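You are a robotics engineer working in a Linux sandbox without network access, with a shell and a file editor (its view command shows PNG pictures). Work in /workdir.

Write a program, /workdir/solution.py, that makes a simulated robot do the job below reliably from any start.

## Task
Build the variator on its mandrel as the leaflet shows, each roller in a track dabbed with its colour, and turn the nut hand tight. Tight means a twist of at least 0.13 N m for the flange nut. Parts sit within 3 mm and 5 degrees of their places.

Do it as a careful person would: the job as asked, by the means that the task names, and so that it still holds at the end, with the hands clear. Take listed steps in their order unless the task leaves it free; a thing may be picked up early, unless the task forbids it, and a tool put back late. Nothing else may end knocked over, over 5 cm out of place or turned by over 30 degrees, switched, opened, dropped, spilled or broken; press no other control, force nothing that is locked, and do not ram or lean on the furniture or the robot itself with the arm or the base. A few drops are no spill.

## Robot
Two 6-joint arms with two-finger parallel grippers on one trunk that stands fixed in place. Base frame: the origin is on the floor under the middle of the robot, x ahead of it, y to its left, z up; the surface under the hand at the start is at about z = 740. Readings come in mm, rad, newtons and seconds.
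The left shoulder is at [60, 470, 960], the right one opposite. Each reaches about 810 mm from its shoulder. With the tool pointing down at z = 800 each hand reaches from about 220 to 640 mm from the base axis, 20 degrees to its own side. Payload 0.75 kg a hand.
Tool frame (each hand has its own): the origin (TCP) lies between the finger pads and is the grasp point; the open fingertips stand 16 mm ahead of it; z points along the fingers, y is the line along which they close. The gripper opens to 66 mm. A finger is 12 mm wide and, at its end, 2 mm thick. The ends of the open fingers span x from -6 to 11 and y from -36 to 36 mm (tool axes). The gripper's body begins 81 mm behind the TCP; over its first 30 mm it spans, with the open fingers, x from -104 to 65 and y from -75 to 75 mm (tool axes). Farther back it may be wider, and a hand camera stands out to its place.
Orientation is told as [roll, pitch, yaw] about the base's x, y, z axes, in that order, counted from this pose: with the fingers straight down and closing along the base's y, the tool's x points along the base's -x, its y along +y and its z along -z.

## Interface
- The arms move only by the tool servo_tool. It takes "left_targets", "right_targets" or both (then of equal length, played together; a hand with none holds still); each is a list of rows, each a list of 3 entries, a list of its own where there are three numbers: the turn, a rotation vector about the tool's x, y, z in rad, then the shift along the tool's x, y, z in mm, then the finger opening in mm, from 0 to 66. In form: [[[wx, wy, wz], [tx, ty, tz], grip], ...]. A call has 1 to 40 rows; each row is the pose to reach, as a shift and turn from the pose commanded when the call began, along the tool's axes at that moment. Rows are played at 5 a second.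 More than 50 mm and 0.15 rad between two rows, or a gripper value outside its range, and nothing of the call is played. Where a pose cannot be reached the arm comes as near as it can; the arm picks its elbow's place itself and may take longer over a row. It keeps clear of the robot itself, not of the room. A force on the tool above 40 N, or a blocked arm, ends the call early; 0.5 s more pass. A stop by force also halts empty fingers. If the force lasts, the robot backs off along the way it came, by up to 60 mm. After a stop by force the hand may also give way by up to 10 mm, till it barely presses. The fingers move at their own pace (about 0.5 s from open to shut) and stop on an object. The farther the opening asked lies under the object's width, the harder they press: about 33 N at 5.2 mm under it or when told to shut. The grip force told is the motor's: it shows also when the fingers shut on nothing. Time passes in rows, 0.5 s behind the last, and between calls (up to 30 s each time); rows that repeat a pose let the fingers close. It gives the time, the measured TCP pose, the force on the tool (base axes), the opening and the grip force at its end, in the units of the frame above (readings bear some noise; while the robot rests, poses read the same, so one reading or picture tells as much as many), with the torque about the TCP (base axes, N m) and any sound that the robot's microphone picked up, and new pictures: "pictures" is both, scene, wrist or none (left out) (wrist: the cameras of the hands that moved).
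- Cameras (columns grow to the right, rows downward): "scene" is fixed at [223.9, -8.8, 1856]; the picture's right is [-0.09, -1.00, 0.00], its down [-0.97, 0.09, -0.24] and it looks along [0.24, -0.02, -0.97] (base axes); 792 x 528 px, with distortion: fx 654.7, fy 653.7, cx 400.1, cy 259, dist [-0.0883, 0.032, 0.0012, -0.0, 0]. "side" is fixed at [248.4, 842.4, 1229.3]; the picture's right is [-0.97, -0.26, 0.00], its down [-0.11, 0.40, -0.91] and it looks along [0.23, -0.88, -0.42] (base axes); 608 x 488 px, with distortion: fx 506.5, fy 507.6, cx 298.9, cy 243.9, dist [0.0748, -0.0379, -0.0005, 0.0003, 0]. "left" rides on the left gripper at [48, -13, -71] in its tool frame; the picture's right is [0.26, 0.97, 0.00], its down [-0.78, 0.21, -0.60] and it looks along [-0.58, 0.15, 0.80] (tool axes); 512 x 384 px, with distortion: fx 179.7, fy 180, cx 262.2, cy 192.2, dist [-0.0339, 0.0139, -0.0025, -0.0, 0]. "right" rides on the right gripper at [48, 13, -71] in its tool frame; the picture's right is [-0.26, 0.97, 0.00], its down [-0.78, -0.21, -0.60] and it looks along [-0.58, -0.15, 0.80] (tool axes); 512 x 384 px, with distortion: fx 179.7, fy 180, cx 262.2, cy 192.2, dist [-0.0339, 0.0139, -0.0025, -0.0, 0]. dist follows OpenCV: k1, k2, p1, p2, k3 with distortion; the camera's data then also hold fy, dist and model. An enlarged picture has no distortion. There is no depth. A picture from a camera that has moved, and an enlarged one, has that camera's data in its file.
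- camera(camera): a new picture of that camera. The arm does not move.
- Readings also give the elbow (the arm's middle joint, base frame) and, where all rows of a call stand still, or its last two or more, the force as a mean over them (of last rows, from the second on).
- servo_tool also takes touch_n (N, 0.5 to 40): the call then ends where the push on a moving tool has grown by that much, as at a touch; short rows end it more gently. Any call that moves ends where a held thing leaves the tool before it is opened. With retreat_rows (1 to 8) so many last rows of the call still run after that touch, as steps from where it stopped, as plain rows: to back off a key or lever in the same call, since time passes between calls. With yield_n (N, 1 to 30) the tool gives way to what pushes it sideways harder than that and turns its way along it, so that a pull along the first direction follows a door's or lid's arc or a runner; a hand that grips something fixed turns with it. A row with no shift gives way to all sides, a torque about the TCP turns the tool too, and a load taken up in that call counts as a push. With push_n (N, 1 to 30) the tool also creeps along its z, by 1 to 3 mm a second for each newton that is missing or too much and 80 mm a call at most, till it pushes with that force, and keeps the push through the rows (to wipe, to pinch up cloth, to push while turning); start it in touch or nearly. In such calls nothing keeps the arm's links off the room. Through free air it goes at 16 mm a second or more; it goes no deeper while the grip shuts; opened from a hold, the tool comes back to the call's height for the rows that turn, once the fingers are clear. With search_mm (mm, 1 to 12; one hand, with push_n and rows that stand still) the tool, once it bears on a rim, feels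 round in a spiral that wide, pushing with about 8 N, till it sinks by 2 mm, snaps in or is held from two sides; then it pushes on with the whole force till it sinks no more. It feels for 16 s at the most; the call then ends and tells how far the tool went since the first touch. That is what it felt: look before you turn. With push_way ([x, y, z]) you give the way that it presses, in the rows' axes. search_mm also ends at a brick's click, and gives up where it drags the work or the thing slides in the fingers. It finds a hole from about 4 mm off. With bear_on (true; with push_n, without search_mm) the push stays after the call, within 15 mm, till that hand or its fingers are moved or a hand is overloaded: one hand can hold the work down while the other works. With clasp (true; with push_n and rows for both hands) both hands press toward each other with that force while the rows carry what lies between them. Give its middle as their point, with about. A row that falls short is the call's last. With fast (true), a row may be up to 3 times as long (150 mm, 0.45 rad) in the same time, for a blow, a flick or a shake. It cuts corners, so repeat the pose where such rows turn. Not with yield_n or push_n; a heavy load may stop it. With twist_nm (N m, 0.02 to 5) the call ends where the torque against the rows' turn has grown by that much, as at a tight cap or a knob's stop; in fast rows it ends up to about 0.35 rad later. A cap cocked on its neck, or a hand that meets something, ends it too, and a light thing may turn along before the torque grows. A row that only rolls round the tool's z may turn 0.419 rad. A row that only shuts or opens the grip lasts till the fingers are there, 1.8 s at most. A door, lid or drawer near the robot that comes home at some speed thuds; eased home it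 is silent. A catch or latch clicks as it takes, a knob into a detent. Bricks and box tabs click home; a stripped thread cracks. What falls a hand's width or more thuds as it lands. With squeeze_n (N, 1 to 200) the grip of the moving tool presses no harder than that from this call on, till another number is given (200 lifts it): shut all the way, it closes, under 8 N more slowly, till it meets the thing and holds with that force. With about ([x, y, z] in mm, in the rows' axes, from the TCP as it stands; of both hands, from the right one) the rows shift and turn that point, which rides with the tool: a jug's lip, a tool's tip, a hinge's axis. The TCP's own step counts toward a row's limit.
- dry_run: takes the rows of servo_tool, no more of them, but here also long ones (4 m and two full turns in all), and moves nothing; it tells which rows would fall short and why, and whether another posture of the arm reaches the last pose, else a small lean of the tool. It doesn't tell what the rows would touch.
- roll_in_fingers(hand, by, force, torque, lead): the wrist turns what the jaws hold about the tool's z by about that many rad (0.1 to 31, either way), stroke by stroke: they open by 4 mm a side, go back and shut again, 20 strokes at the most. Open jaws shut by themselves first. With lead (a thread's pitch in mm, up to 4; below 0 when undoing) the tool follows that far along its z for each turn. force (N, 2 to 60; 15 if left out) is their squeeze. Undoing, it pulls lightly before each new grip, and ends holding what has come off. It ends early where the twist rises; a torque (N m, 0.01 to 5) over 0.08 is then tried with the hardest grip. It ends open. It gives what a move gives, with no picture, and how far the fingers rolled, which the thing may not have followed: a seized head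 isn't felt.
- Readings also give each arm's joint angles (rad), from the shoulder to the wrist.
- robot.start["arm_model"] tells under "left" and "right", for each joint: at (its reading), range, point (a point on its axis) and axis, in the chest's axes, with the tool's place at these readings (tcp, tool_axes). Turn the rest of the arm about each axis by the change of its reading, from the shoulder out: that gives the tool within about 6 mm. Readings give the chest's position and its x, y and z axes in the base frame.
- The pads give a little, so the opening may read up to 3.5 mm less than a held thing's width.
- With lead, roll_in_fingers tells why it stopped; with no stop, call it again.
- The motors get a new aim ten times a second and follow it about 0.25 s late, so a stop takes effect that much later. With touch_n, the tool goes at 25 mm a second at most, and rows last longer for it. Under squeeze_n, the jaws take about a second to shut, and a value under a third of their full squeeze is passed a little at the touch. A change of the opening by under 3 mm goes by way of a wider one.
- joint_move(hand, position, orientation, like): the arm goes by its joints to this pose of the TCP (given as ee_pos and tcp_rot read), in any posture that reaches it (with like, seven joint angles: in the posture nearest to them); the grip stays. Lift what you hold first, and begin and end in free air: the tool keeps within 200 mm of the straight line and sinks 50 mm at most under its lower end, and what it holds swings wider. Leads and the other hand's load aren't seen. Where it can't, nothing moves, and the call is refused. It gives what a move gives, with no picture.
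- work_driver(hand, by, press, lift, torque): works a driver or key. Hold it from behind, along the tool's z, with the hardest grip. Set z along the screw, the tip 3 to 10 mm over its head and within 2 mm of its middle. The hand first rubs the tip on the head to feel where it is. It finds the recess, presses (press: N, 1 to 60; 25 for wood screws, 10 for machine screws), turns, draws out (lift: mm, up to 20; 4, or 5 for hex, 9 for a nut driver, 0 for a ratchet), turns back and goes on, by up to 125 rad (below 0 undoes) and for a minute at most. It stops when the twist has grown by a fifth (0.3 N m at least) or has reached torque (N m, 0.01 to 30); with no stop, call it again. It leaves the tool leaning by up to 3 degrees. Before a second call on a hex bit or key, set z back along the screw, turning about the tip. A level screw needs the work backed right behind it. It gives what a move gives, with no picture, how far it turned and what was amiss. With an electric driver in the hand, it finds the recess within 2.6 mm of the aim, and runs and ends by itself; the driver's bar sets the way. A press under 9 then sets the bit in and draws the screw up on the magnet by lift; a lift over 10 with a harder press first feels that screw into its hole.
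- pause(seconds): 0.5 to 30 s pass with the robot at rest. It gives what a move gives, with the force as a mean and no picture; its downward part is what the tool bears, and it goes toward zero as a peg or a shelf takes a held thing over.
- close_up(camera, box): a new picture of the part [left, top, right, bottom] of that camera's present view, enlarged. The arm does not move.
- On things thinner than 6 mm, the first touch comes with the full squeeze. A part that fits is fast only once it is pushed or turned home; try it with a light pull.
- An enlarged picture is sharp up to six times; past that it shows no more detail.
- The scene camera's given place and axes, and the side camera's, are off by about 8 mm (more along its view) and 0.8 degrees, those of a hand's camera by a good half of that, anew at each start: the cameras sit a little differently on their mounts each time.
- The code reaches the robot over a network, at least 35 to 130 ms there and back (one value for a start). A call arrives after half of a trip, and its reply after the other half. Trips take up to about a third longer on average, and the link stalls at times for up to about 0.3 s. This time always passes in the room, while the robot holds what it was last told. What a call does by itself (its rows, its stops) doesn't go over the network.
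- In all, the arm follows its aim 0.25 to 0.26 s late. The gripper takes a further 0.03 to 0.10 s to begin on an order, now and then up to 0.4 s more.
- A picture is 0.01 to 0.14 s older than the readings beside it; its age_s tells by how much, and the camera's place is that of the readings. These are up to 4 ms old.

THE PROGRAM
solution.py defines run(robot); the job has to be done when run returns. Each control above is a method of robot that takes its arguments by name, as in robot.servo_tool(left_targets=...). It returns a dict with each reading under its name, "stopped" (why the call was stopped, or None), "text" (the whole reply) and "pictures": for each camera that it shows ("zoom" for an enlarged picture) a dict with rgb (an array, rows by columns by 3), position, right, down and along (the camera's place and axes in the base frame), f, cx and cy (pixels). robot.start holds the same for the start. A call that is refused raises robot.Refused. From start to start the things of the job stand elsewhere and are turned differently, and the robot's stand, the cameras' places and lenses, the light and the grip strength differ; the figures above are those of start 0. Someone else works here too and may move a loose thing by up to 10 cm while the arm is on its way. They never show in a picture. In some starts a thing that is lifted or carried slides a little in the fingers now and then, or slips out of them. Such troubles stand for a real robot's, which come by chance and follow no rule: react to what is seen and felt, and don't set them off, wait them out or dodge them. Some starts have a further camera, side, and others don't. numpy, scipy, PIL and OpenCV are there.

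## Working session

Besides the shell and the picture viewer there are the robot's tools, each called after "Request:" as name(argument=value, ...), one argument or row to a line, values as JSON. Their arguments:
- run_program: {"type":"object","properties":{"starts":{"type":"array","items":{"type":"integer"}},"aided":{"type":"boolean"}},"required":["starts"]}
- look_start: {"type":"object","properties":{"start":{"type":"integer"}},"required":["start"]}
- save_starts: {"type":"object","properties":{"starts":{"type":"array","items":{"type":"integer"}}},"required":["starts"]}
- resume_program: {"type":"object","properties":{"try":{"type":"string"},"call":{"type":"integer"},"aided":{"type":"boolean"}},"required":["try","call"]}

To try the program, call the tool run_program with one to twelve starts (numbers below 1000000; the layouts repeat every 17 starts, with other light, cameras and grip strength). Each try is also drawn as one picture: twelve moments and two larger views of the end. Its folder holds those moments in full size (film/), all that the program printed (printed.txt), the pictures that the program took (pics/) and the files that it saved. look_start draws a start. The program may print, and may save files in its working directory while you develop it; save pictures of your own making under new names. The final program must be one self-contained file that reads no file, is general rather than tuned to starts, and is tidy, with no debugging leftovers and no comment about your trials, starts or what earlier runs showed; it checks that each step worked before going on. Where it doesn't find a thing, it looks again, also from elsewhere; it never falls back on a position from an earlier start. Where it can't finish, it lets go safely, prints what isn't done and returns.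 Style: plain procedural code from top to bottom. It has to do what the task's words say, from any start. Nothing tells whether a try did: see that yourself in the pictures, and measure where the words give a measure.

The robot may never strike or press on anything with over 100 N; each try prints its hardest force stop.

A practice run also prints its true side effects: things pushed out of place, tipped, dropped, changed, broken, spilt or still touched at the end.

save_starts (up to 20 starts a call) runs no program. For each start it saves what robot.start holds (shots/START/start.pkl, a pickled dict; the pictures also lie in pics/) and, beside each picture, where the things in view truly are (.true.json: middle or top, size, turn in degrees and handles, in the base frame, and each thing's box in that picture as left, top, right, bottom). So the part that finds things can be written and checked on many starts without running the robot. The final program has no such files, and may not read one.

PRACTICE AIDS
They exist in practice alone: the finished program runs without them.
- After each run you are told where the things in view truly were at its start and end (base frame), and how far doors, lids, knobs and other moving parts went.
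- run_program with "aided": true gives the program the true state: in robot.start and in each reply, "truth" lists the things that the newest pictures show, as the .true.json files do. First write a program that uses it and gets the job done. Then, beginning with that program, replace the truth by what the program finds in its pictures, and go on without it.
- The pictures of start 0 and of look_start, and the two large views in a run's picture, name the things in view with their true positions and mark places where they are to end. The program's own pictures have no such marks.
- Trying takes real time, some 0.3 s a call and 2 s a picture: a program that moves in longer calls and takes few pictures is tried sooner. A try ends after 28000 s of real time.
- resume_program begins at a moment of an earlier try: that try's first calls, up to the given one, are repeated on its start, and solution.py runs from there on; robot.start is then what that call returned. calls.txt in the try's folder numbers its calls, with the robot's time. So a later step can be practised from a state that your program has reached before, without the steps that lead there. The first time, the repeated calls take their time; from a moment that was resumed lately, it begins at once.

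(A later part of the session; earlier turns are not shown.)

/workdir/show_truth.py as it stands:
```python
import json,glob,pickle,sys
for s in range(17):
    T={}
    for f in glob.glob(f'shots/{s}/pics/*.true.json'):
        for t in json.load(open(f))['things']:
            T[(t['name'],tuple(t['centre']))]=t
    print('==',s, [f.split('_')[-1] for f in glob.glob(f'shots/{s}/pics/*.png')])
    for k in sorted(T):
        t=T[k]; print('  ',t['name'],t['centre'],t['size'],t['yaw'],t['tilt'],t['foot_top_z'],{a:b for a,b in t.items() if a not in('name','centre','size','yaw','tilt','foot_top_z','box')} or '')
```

View /workdir/pics/m0.png

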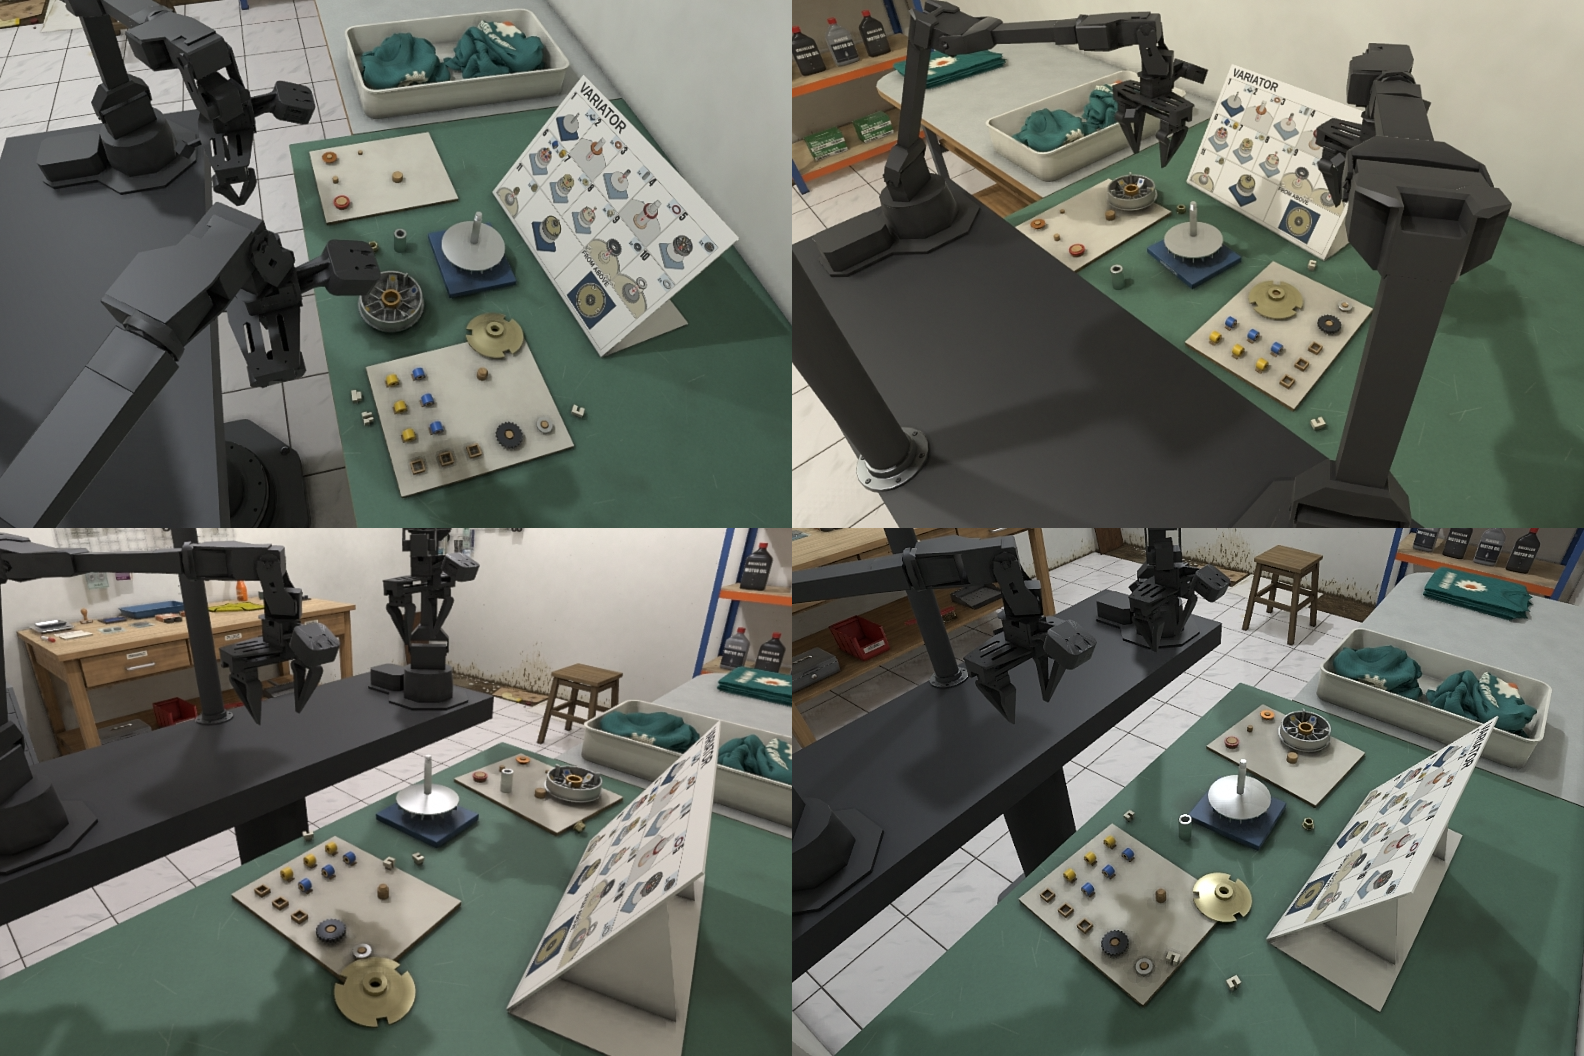

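View /workdir/pics/m1.png

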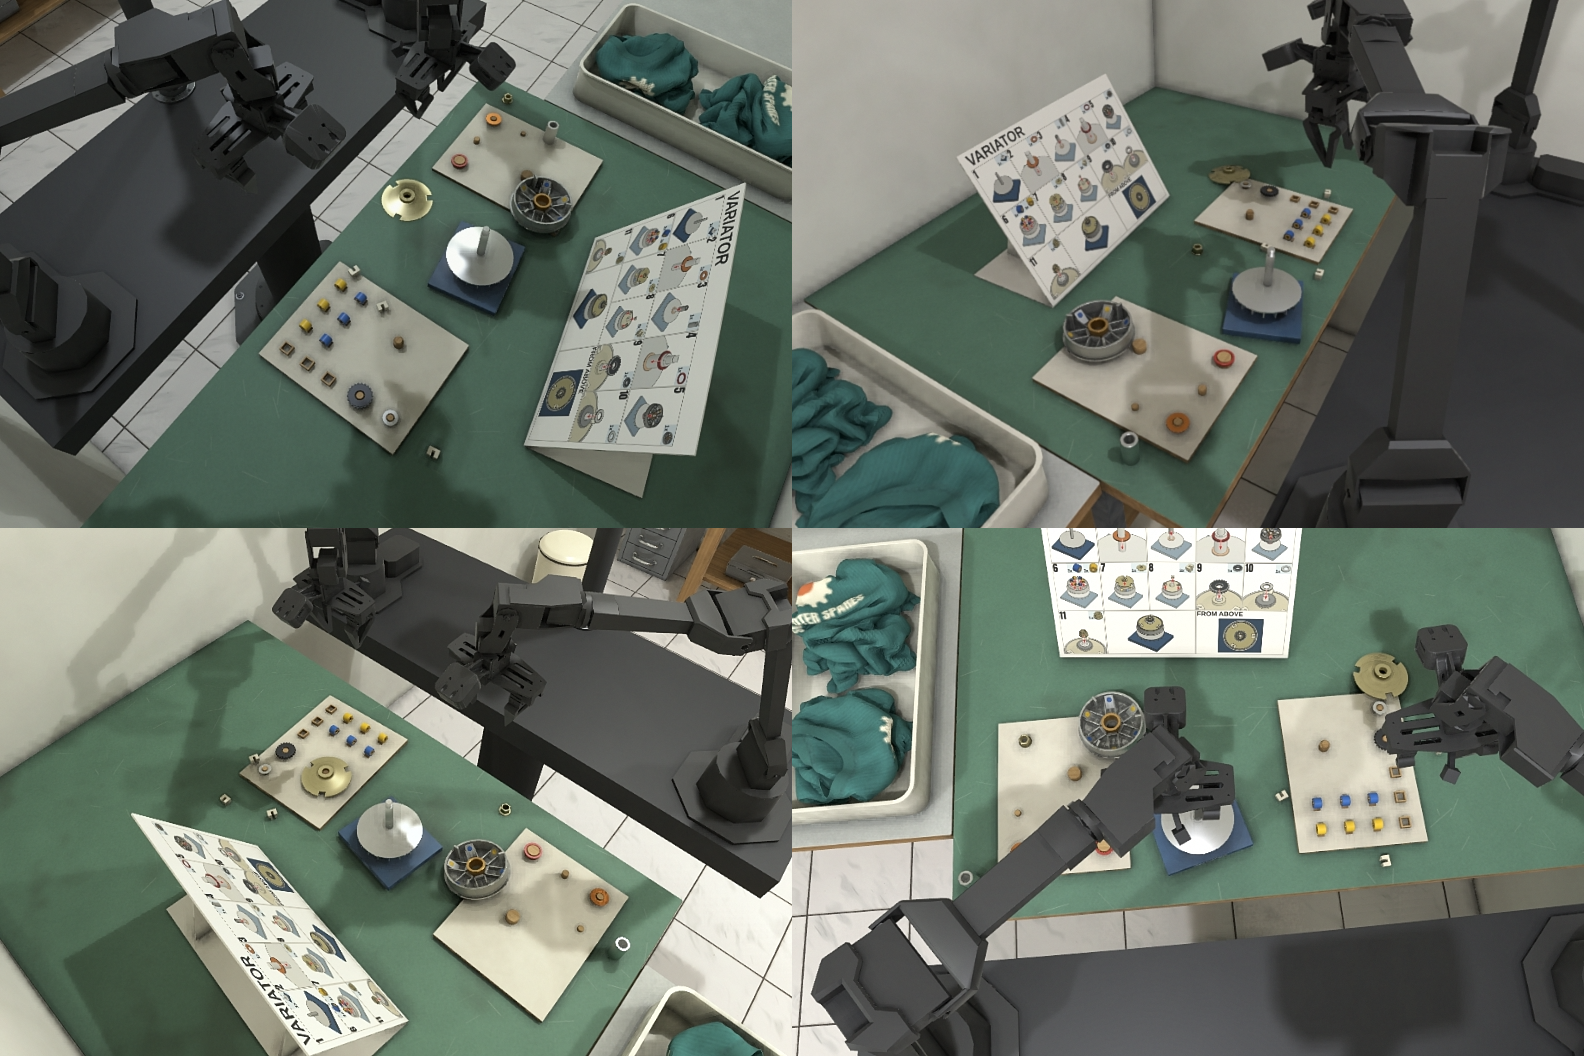

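View /workdir/pics/m2.png

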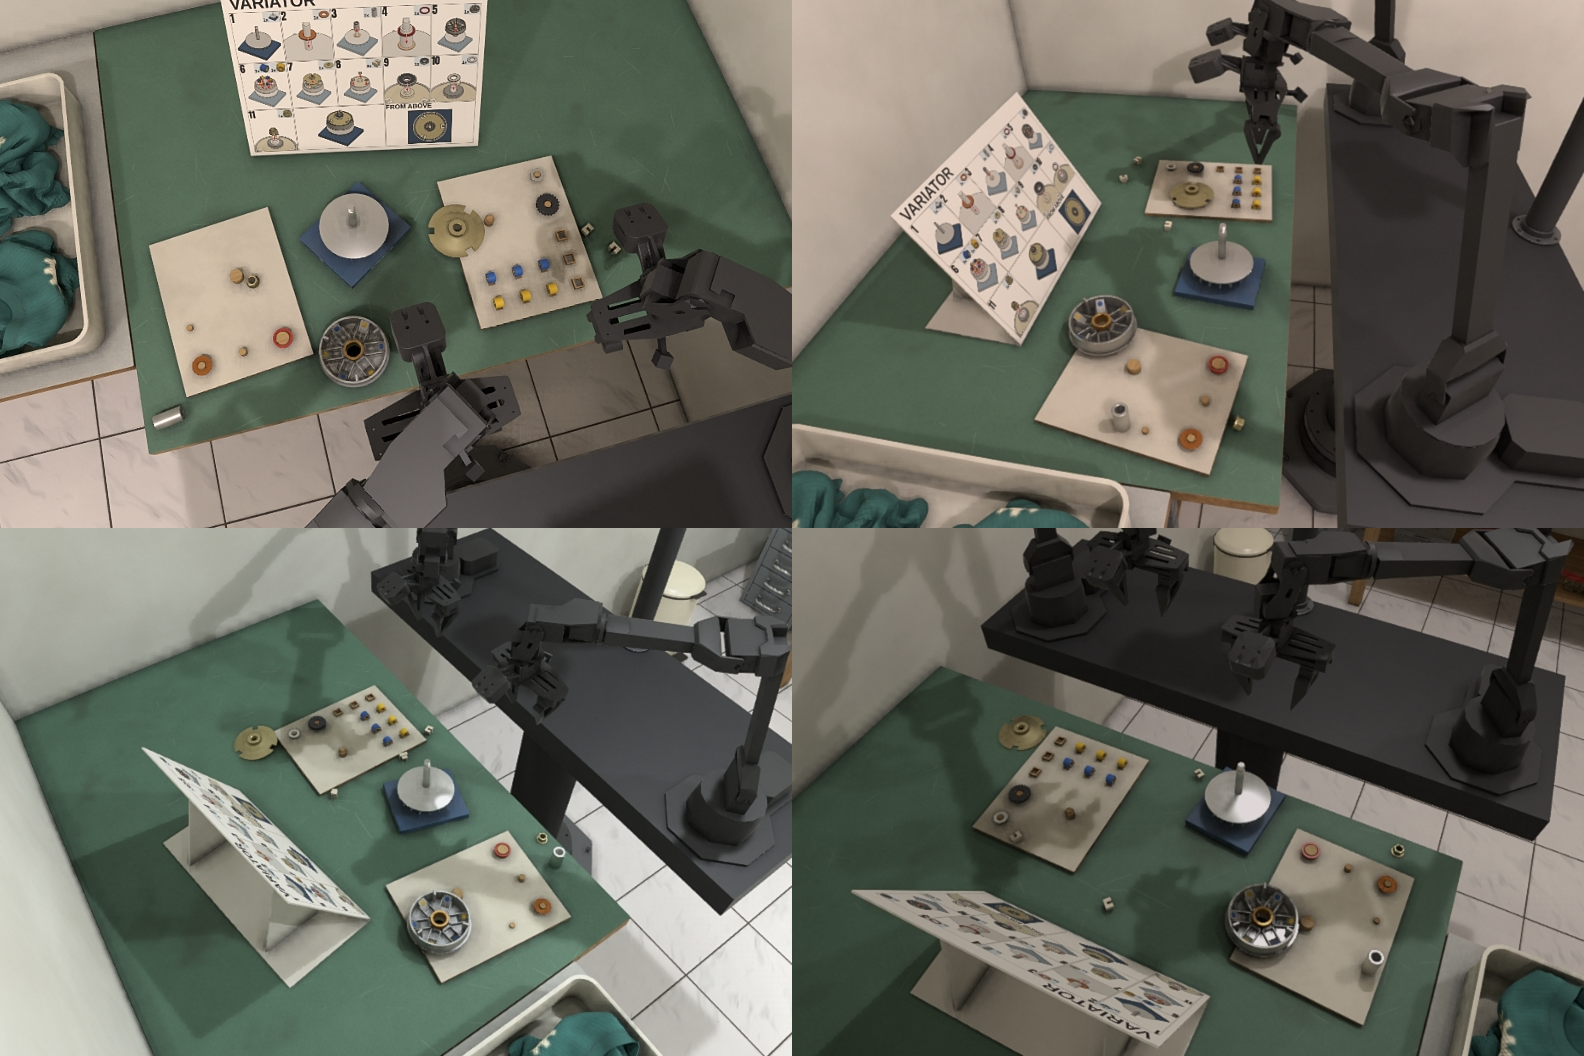

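View /workdir/pics/m3.png

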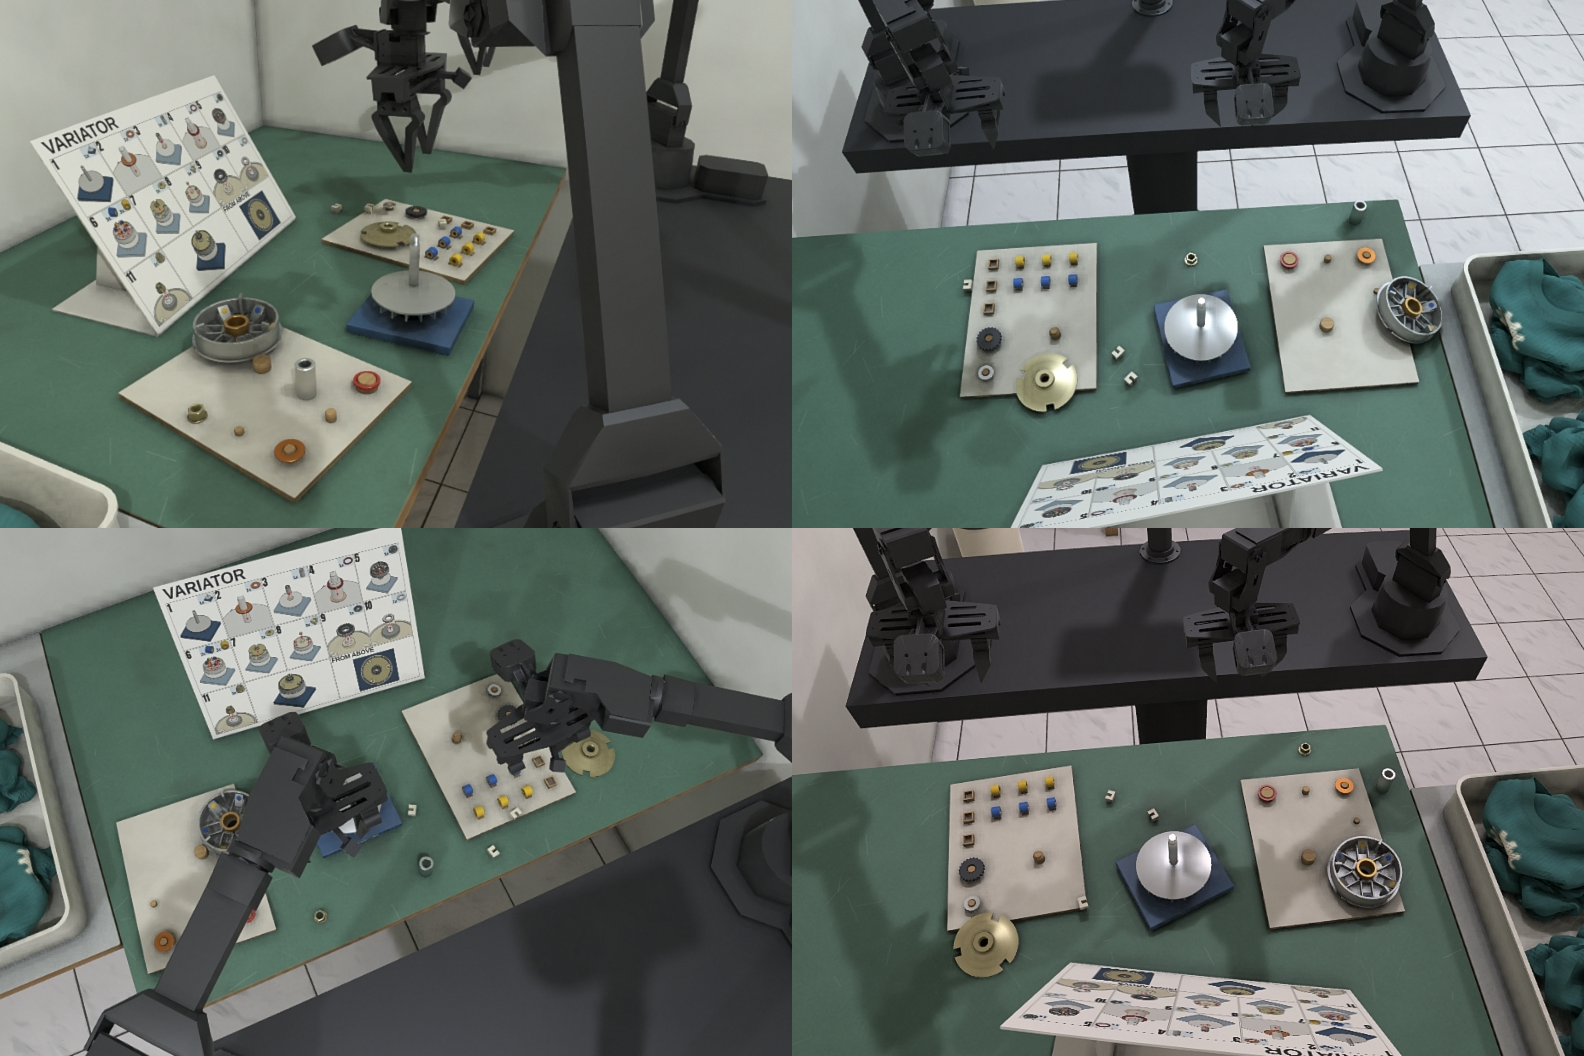

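```bash
cd /workdir; python3 show_truth.py | grep -E "==|slider|boss|ramp|face|mandrel|nut|washer" | sed -n '49,200p' | sed 's/\.0//g' | sed -E 's/\[[0-9]+, [0-9]+, [0-9]+\] (-?[0-9]+ [0-9]+ \[)/\1/'; python3 -c "
import pickle
for s in range(17):
    d=pickle.load(open(f'shots/{s}/start.pkl','rb'))
    print(s,d['left_ee_pos'],d['right_ee_pos'],d['chest position'],{k:(v['position'].round().tolist(),round(v['f'])) for k,v in d['pictures'].items() if k in('scene','side')}, d['pictures']['left']['f'],d['pictures']['right']['f'], d['arm_model']['left']['point'][1])
"
```

```text
== 6 ['scene.png', 'left.png', 'right.png', 'side.png']
   nylon slider [299, -42, 747] 6 0 [740, 755] 
   nylon slider [384, -329, 747] 13 0 [740, 755] 
   nylon slider [420, -67, 747] -95 0 [740, 755] 
   pulley boss [384, 454, 763] 106 0 [740, 786] 
   ramp plate [621, -295, 754] 128 6 [738, 771] 
   sliding pulley face [553, 301, 771] 139 0 [749, 794] 
   variator mandrel [351, 91, 809] 110 0 [740, 877] 
== 7 ['scene.png', 'left.png', 'right.png', 'side.png']
   nylon slider [548, -307, 756] 67 0 [749, 764] 
   nylon slider [610, -183, 747] 62 0 [740, 755] 
   nylon slider [649, -277, 747] 1 0 [740, 755] 
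   pulley boss [418, 454, 763] -46 0 [740, 786] 
   ramp plate [480, -165, 764] -86 0 [755, 773] 
   sliding pulley face [454, 187, 768] -98 16 [728, 808] 
   variator mandrel [505, 27, 809] -99 0 [740, 877] 
== 8 ['scene.png', 'left.png', 'right.png', 'side.png']
   nylon slider [286, -219, 747] 94 0 [740, 755] 
   nylon slider [413, -61, 747] 23 0 [740, 755] 
   nylon slider [476, -349, 747] 142 0 [740, 755] 
   pulley boss [312, 464, 763] 138 0 [740, 786] 
   ramp plate [628, -274, 754] -52 6 [738, 771] 
   sliding pulley face [563, 218, 771] -88 0 [749, 794] 
   variator mandrel [377, 86, 809] -75 0 [740, 877] 
== 9 ['scene.png', 'left.png', 'right.png', 'side.png']
   nylon slider [424, 81, 747] 64 0 [740, 755] 
   nylon slider [492, -298, 747] 116 0 [740, 755] 
   nylon slider [538, -263, 747] -154 0 [740, 755] 
   pulley boss [397, 506, 752] -172 90 [739, 765] 
   ramp plate [593, -36, 758] -164 0 [749, 767] 
   sliding pulley face [429, 188, 762] 174 0 [740, 785] 
   variator mandrel [632, 138, 809] -57 0 [740, 877] 
== 10 ['scene.png', 'left.png', 'right.png', 'side.png']
   nylon slider [513, -13, 747] 0 0 [740, 755] 
   nylon slider [640, -260, 747] 157 0 [740, 755] 
   nylon slider [655, -177, 747] -63 0 [740, 755] 
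   pulley boss [488, 468, 772] 18 0 [749, 795] 
   ramp plate [480, -125, 764] -87 0 [755, 773] 
   sliding pulley face [567, 295, 771] 80 0 [749, 794] 
   variator mandrel [382, 126, 809] -6 0 [740, 877] 
== 11 ['scene.png', 'left.png', 'right.png', 'side.png']
   nylon slider [342, -99, 747] 114 0 [740, 755] 
   nylon slider [434, -66, 746] -104 90 [740, 753] 
   nylon slider [616, -62, 749] -45 90 [740, 758] 
   pulley boss [340, 331, 763] 107 0 [740, 786] 
   ramp plate [691, -292, 754] -115 5 [738, 769] 
   sliding pulley face [615, 313, 771] 6 0 [749, 794] 
   variator mandrel [466, 61, 809] -17 0 [740, 877] 
== 12 ['scene.png', 'left.png', 'right.png', 'side.png']
   nylon slider [286, -6, 747] -31 0 [740, 755] 
   nylon slider [567, -233, 756] -114 0 [749, 764] 
   nylon slider [603, -22, 747] 140 0 [740, 755] 
   pulley boss [520, 399, 772] -4 0 [749, 795] 
   ramp plate [341, -389, 749] 15 0 [740, 758] 
   sliding pulley face [525, 219, 771] -161 0 [749, 794] 
   variator mandrel [330, 91, 809] -6 0 [740, 877] 
== 13 ['scene.png', 'left.png', 'right.png', 'side.png']
   nylon slider [411, -277, 756] 29 0 [749, 764] 
   nylon slider [564, -288, 756] -177 0 [749, 764] 
   nylon slider [631, -281, 747] -13 0 [740, 755] 
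   pulley boss [413, 234, 772] 172 0 [749, 795] 
   ramp plate [488, -201, 764] -98 0 [755, 773] 
   sliding pulley face [550, 175, 771] 56 0 [749, 794] 
   variator mandrel [358, 22, 809] 1 0 [740, 877] 
== 14 ['scene.png', 'left.png', 'right.png', 'side.png']
   nylon slider [437, -356, 747] -91 0 [740, 755] 
   nylon slider [585, -91, 747] -136 0 [740, 755] 
   nylon slider [631, -72, 747] 44 0 [740, 755] 
   pulley boss [341, 357, 763] 31 0 [740, 786] 
   ramp plate [627, -208, 758] 10 0 [749, 767] 
   sliding pulley face [550, 402, 770] -109 18 [725, 815] 
   variator mandrel [566, 46, 809] -171 0 [740, 877] 
== 15 ['scene.png', 'left.png', 'right.png', 'side.png']
   nylon slider [288, -85, 747] -79 0 [740, 755] 
   nylon slider [332, -151, 756] -169 0 [749, 764] 
   nylon slider [414, 11, 747] 60 0 [740, 755] 
   pulley boss [308, 34, 763] -38 0 [740, 786] 
   ramp plate [389, -338, 749] 144 0 [740, 758] 
   sliding pulley face [514, 310, 771] -5 0 [749, 794] 
   variator mandrel [463, 112, 809] -90 0 [740, 877] 
== 16 ['scene.png', 'left.png', 'right.png', 'side.png']
   nylon slider [366, -135, 747] -112 0 [740, 755] 
   nylon slider [413, -63, 747] -64 0 [740, 755] 
   nylon slider [567, -184, 756] 102 0 [749, 764] 
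   pulley boss [393, 352, 763] -21 0 [740, 786] 
   ramp plate [616, -336, 754] -79 6 [739, 769] 
   sliding pulley face [564, 267, 771] -99 0 [749, 794] 
   variator mandrel [529, -37, 809] -68 0 [740, 877] 
0 [285.0, 49.8, 1086.3] [282.7, -213.8, 1131.7] [0.0, -0.0, 960.1] {'scene': ([224.0, -9.0, 1856.0], 655), 'side': ([248.0, 842.0, 1229.0], 506)} 179.7 179.7 [60.0, 470.0, 0.0]
1 [270.1, 105.3, 1067.1] [307.3, -175.3, 1073.3] [-0.2, 0.2, 960.0] {'scene': ([358.0, -474.0, 1613.0], 573), 'side': ([78.0, 881.0, 1222.0], 545)} 179.7 179.7 [60.0, 470.0, 0.0]
2 [342.9, 86.5, 1017.3] [410.4, -265.5, 1040.6] [0.0, -0.0, 959.9] {'scene': ([-195.0, -522.0, 1458.0], 544), 'side': ([92.0, 857.0, 1266.0], 523)} 179.7 179.7 [60.0, 470.0, 0.0]
3 [300.5, 187.4, 1078.3] [327.8, -130.8, 1018.7] [-0.1, 0.0, 960.0] {'scene': ([961.0, -518.0, 1266.0], 528), 'side': ([-439.0, 961.0, 1386.0], 650)} 179.7 179.7 [60.0, 470.0, 0.0]
4 [330.8, 125.8, 1040.6] [309.5, -170.6, 1059.7] [0.1, 0.1, 960.1] {'scene': ([818.0, -545.0, 1465.0], 507), 'side': ([138.0, 887.0, 1087.0], 585)} 179.7 179.7 [60.0, 470.0, 0.0]
5 [336.3, 107.9, 1017.5] [303.7, -182.0, 1118.3] [0.1, 0.0, 960.1] {'scene': ([664.0, -438.0, 1640.0], 561), 'side': ([-290.0, 563.0, 1189.0], 650)} 179.7 179.7 [60.0, 470.0, 0.0]
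6 [280.3, 70.9, 1071.1] [306.1, -177.9, 1081.2] [-0.0, 0.0, 959.9] {'scene': ([101.0, 787.0, 1426.0], 569), 'side': ([738.0, 866.0, 1222.0], 555)} 179.7 179.7 [60.0, 470.0, 0.0]
7 [340.9, 91.8, 1017.2] [366.1, -201.0, 1019.0] [0.0, 0.2, 960.1] {'scene': ([899.0, 404.0, 1659.0], 570), 'side': ([125.0, 906.0, 1185.0], 547)} 179.7 179.7 [60.0, 470.0, 0.0]
8 [329.3, 129.1, 1018.6] [363.0, -205.7, 1049.0] [-0.1, 0.0, 960.0] {'scene': ([106.0, 113.0, 1808.0], 648), 'side': ([-218.0, -522.0, 1243.0], 585)} 179.7 179.7 [60.0, 470.0, 0.0]
9 [265.4, 116.9, 1087.5] [318.5, -152.8, 1059.4] [-0.0, -0.1, 960.0] {'scene': ([237.0, 165.0, 1825.0], 655), 'side': ([-134.0, -492.0, 1202.0], 578)} 179.7 179.7 [60.0, 470.0, 0.0]
10 [328.1, 131.5, 1045.2] [333.3, -114.0, 1018.4] [-0.1, 0.1, 960.0] {'scene': ([301.0, 875.0, 1471.0], 546), 'side': ([967.0, 788.0, 1264.0], 638)} 179.7 179.7 [60.0, 470.0, 0.0]
11 [321.6, 147.2, 1018.6] [321.3, -147.1, 1018.9] [-0.1, 0.0, 959.8] {'scene': ([980.0, 721.0, 1852.0], 655), 'side': ([31.0, 777.0, 1277.0], 522)} 179.7 179.7 [60.0, 470.0, 0.0]
12 [328.5, 131.5, 1051.1] [262.2, -122.6, 1088.0] [-0.1, -0.1, 960.1] {'scene': ([926.0, 290.0, 1626.0], 586), 'side': ([168.0, 211.0, 1842.0], 553)} 179.7 179.7 [60.0, 470.0, 0.0]
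13 [343.8, 78.7, 1017.4] [358.0, -261.4, 1062.6] [-0.1, -0.1, 959.9] {'scene': ([96.0, 766.0, 1253.0], 636), 'side': ([959.0, -579.0, 1253.0], 487)} 179.7 179.7 [60.0, 470.0, 0.0]
14 [330.9, 125.6, 1018.6] [385.8, -275.7, 1053.9] [0.0, -0.2, 960.1] {'scene': ([1019.0, 1.0, 1736.0], 644), 'side': ([-478.0, 1358.0, 1501.0], 650)} 179.7 179.7 [60.0, 470.0, 0.0]
15 [310.4, 170.3, 1078.8] [327.6, -132.0, 1017.9] [-0.2, -0.1, 959.9] {'scene': ([56.0, 195.0, 1822.0], 655), 'side': ([224.0, 952.0, 1136.0], 519)} 179.7 179.7 [60.0, 470.0, 0.0]
16 [343.5, 81.8, 1017.5] [365.4, -307.3, 1077.3] [-0.0, 0.0, 959.8] {'scene': ([955.0, -62.0, 1664.0], 615), 'side': ([127.0, 794.0, 1147.0], 538)} 179.7 179.7 [60.0, 470.0, 0.0]
```

```bash
cd /workdir; cat > solution.py <<'E'
import numpy as np, cv2
def run(robot):
    def z(cam, box, name):
        r = robot.close_up(camera=cam, box=box)
        p = r['pictures']['zoom']
        print(name, p['rgb'].shape, {k:v for k,v in p.items() if k!='rgb'}, r['text'])
    z('scene', [150,0,290,105], 'a')
    z('scene', [260,0,400,105], 'b')
    z('scene', [170,70,310,175], 'c')
    z('scene', [290,60,430,165], 'd')
    z('scene', [170,130,310,235], 'e')
    z('scene', [290,100,430,205], 'f')
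    z('scene', [540,180,630,260], 'g')
    z('scene', [460,220,600,320], 'h')
    z('scene', [470,310,520,345], 'i')
E
```

```text
(no output)
```

Request:
run_program(
  starts=[15],
  aided=true,
)

```text
start 15: the program ran to its end; ended at 1 s after 9 calls; force stops 0; side effects: none; picture: runs/002_start15/film.png
truly, at the start (base frame, mm): variator mandrel middle [463.0, 112.0, 809.0], turned -90.0 degrees; copper shim middle [367.0, 480.0, 758.0], turned -94.0 degrees; pulley boss middle [308.0, 34.0, 763.0], turned -38.0 degrees; red restrictor ring middle [357.0, 341.0, 759.0], turned -94.0 degrees; sliding pulley face middle [514.0, 310.0, 771.0], turned -5.0 degrees; yellow roller middle [362.0, -94.0, 758.0], turned 180.0 degrees; blue roller middle [407.0, -94.0, 758.0], turned 180.0 degrees; yellow roller middle [362.0, -142.0, 758.0], turned 180.0 degrees; blue roller middle [407.0, -142.0, 758.0], turned 180.0 degrees; yellow roller middle [362.0, -190.0, 758.0], turned 180.0 degrees; blue roller middle [407.0, -190.0, 758.0], turned 180.0 degrees; ramp plate middle [389.0, -338.0, 749.0], turned 144.0 degrees; nylon slider middle [332.0, -151.0, 756.0], turned -169.0 degrees; nylon slider middle [288.0, -85.0, 747.0], turned -79.0 degrees; nylon slider middle [414.0, 11.0, 747.0], turned 60.0 degrees; starter gear middle [512.0, -232.0, 758.0], turned -90.0 degrees
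truly, at the end (base frame, mm): variator mandrel middle [463.0, 112.0, 809.0], turned -90.0 degrees; copper shim middle [367.0, 480.0, 758.0], turned -94.0 degrees; pulley boss middle [308.0, 34.0, 763.0], turned -38.0 degrees; red restrictor ring middle [357.0, 341.0, 759.0], turned -94.0 degrees; sliding pulley face middle [514.0, 310.0, 771.0], turned -5.0 degrees; yellow roller middle [362.0, -94.0, 758.0], turned 180.0 degrees; blue roller middle [407.0, -94.0, 758.0], turned 180.0 degrees; yellow roller middle [362.0, -142.0, 758.0], turned 180.0 degrees; blue roller middle [407.0, -142.0, 758.0], turned 180.0 degrees; yellow roller middle [362.0, -190.0, 758.0], turned 180.0 degrees; blue roller middle [407.0, -190.0, 758.0], turned 180.0 degrees; ramp plate middle [389.0, -338.0, 749.0], turned 144.0 degrees; nylon slider middle [332.0, -151.0, 756.0], turned -169.0 degrees; nylon slider middle [288.0, -85.0, 747.0], turned -79.0 degrees; nylon slider middle [414.0, 11.0, 747.0], turned 60.0 degrees; starter gear middle [512.0, -232.0, 758.0], turned -90.0 degrees
7, -0.9222]), 'f': 3088.7, 'cx': 1263.2, 'cy': 1257.3, 'age_s': 0.098} 4.72 times; it has an f, cx and cy of its own
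b (524, 792, 3) {'position': array([  56.4,  195.1, 1821.6]), 'right': array([-0.3922, -0.9199,  0.    ]), 'down': array([-0.8483,  0.3617, -0.3868]), 'along': array([ 0.3558, -0.1517, -0.9222]), 'f': 3137.1, 'cx': 737.8, 'cy': 1266.7, 'age_s': 0.067} 4.79 times; it has an f, cx and cy of its own
c (524, 792, 3) {'position': array([  56.4,  195.1, 1821.6]), 'right': array([-0.3922, -0.9199,  0.    ]), 'down': array([-0.8483,  0.3617, -0.3868]), 'along': array([ 0.3558, -0.1517, -0.9222]), 'f': 3159.5, 'cx': 1179.7, 'cy': 931.1, 'age_s': 0.094} 4.83 times; it has an f, cx and cy of its own
d (524, 792, 3) {'position': array([  56.4,  195.1, 1821.6]), 'right': array([-0.3922, -0.9199,  0.    ]), 'down': array([-0.8483,  0.3617, -0.3868]), 'along': array([ 0.3558, -0.1517, -0.9222]), 'f': 3197.3, 'cx': 594.1, 'cy': 984.5, 'age_s': 0.097} 4.88 times; it has an f, cx and cy of its own
e (524, 792, 3) {'position': array([  56.4,  195.1, 1821.6]), 'right': array([-0.3922, -0.9199,  0.    ]), 'down': array([-0.8483,  0.3617, -0.3868]), 'along': array([ 0.3558, -0.1517, -0.9222]), 'f': 3199.9, 'cx': 1186.9, 'cy': 641.4, 'age_s': 0.09} 4.89 times; it has an f, cx and cy of its own
f (524, 792, 3) {'position': array([  56.4,  195.1, 1821.6]), 'right': array([-0.3922, -0.9199,  0.    ]), 'down': array([-0.8483,  0.3617, -0.3868]), 'along': array([ 0.3558, -0.1517, -0.9222]), 'f': 3220.5, 'cx': 594.9, 'cy': 790.1, 'age_s': 0.094} 4.92 times; it has an f, cx and cy of its own
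g (524, 792, 3) {'position': array([  56.4,  195.1, 1821.6]), 'right': array([-0.3922, -0.9199,  0.    ]), 'down': array([-0.8483,  0.3617, -0.3868]), 'along': array([ 0.3558, -0.1517, -0.9222]), 'f': 4223.7, 'cx': -807.8, 'cy': 517.6, 'age_s': 0.097} 6.45 times; it has an f, cx and cy of its own
h (524, 792, 3) {'position': array([  56.4,  195.1, 1821.6]), 'right': array([-0.3922, -0.9199,  0.    ]), 'down': array([-0.8483,  0.3617, -0.3868]), 'along': array([ 0.3558, -0.1517, -0.9222]), 'f': 3395.5, 'cx': -282.3, 'cy': 204.4, 'age_s': 0.09} 5.19 times; it has an f, cx and cy of its own
i (524, 792, 3) {'position': array([  56.4,  195.1, 1821.6]), 'right': array([-0.3922, -0.9199,  0.    ]), 'down': array([-0.8483,  0.3617, -0.3868]), 'along': array([ 0.3558, -0.1517, -0.9222]), 'f': 9708.4, 'cx': -1015.2, 'cy': -757.8, 'age_s': 0.083} 14.83 times; it has an f, cx and cy of its own
```

```bash
cd /workdir; ls runs/002_start15 runs/002_start15/pics; cat runs/002_start15/calls.txt; python3 -c "
import cv2,numpy as np,glob
f=sorted(glob.glob('runs/002_start15/pics/*zoom*.png'))
a=[cv2.imread(x) for x in f]
cv2.imwrite('pics/m0.png',np.vstack([np.hstack(a[:2]),np.hstack(a[2:4]),np.hstack(a[4:6])]))
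cv2.imwrite('pics/m1.png',np.vstack([np.hstack(a[6:8]),np.hstack([a[8],a[8]])]))
"
```

```text
runs/002_start15:
calls.txt
film
film.png
pics
printed.txt
solution.py

runs/002_start15/pics:
000_left.json
000_left.png
000_right.json
000_right.png
000_scene.json
000_scene.png
000_side.json
000_side.png
001_zoom.json
001_zoom.png
002_zoom.json
002_zoom.png
003_zoom.json
003_zoom.png
004_zoom.json
004_zoom.png
005_zoom.json
005_zoom.png
006_zoom.json
006_zoom.png
007_zoom.json
007_zoom.png
008_zoom.json
008_zoom.png
009_zoom.json
009_zoom.png
1 0.1 s close_up
2 0.1 s close_up
3 0.2 s close_up
4 0.3 s close_up
5 0.3 s close_up
6 0.4 s close_up
7 0.5 s close_up
8 0.5 s close_up
9 0.6 s close_up
```

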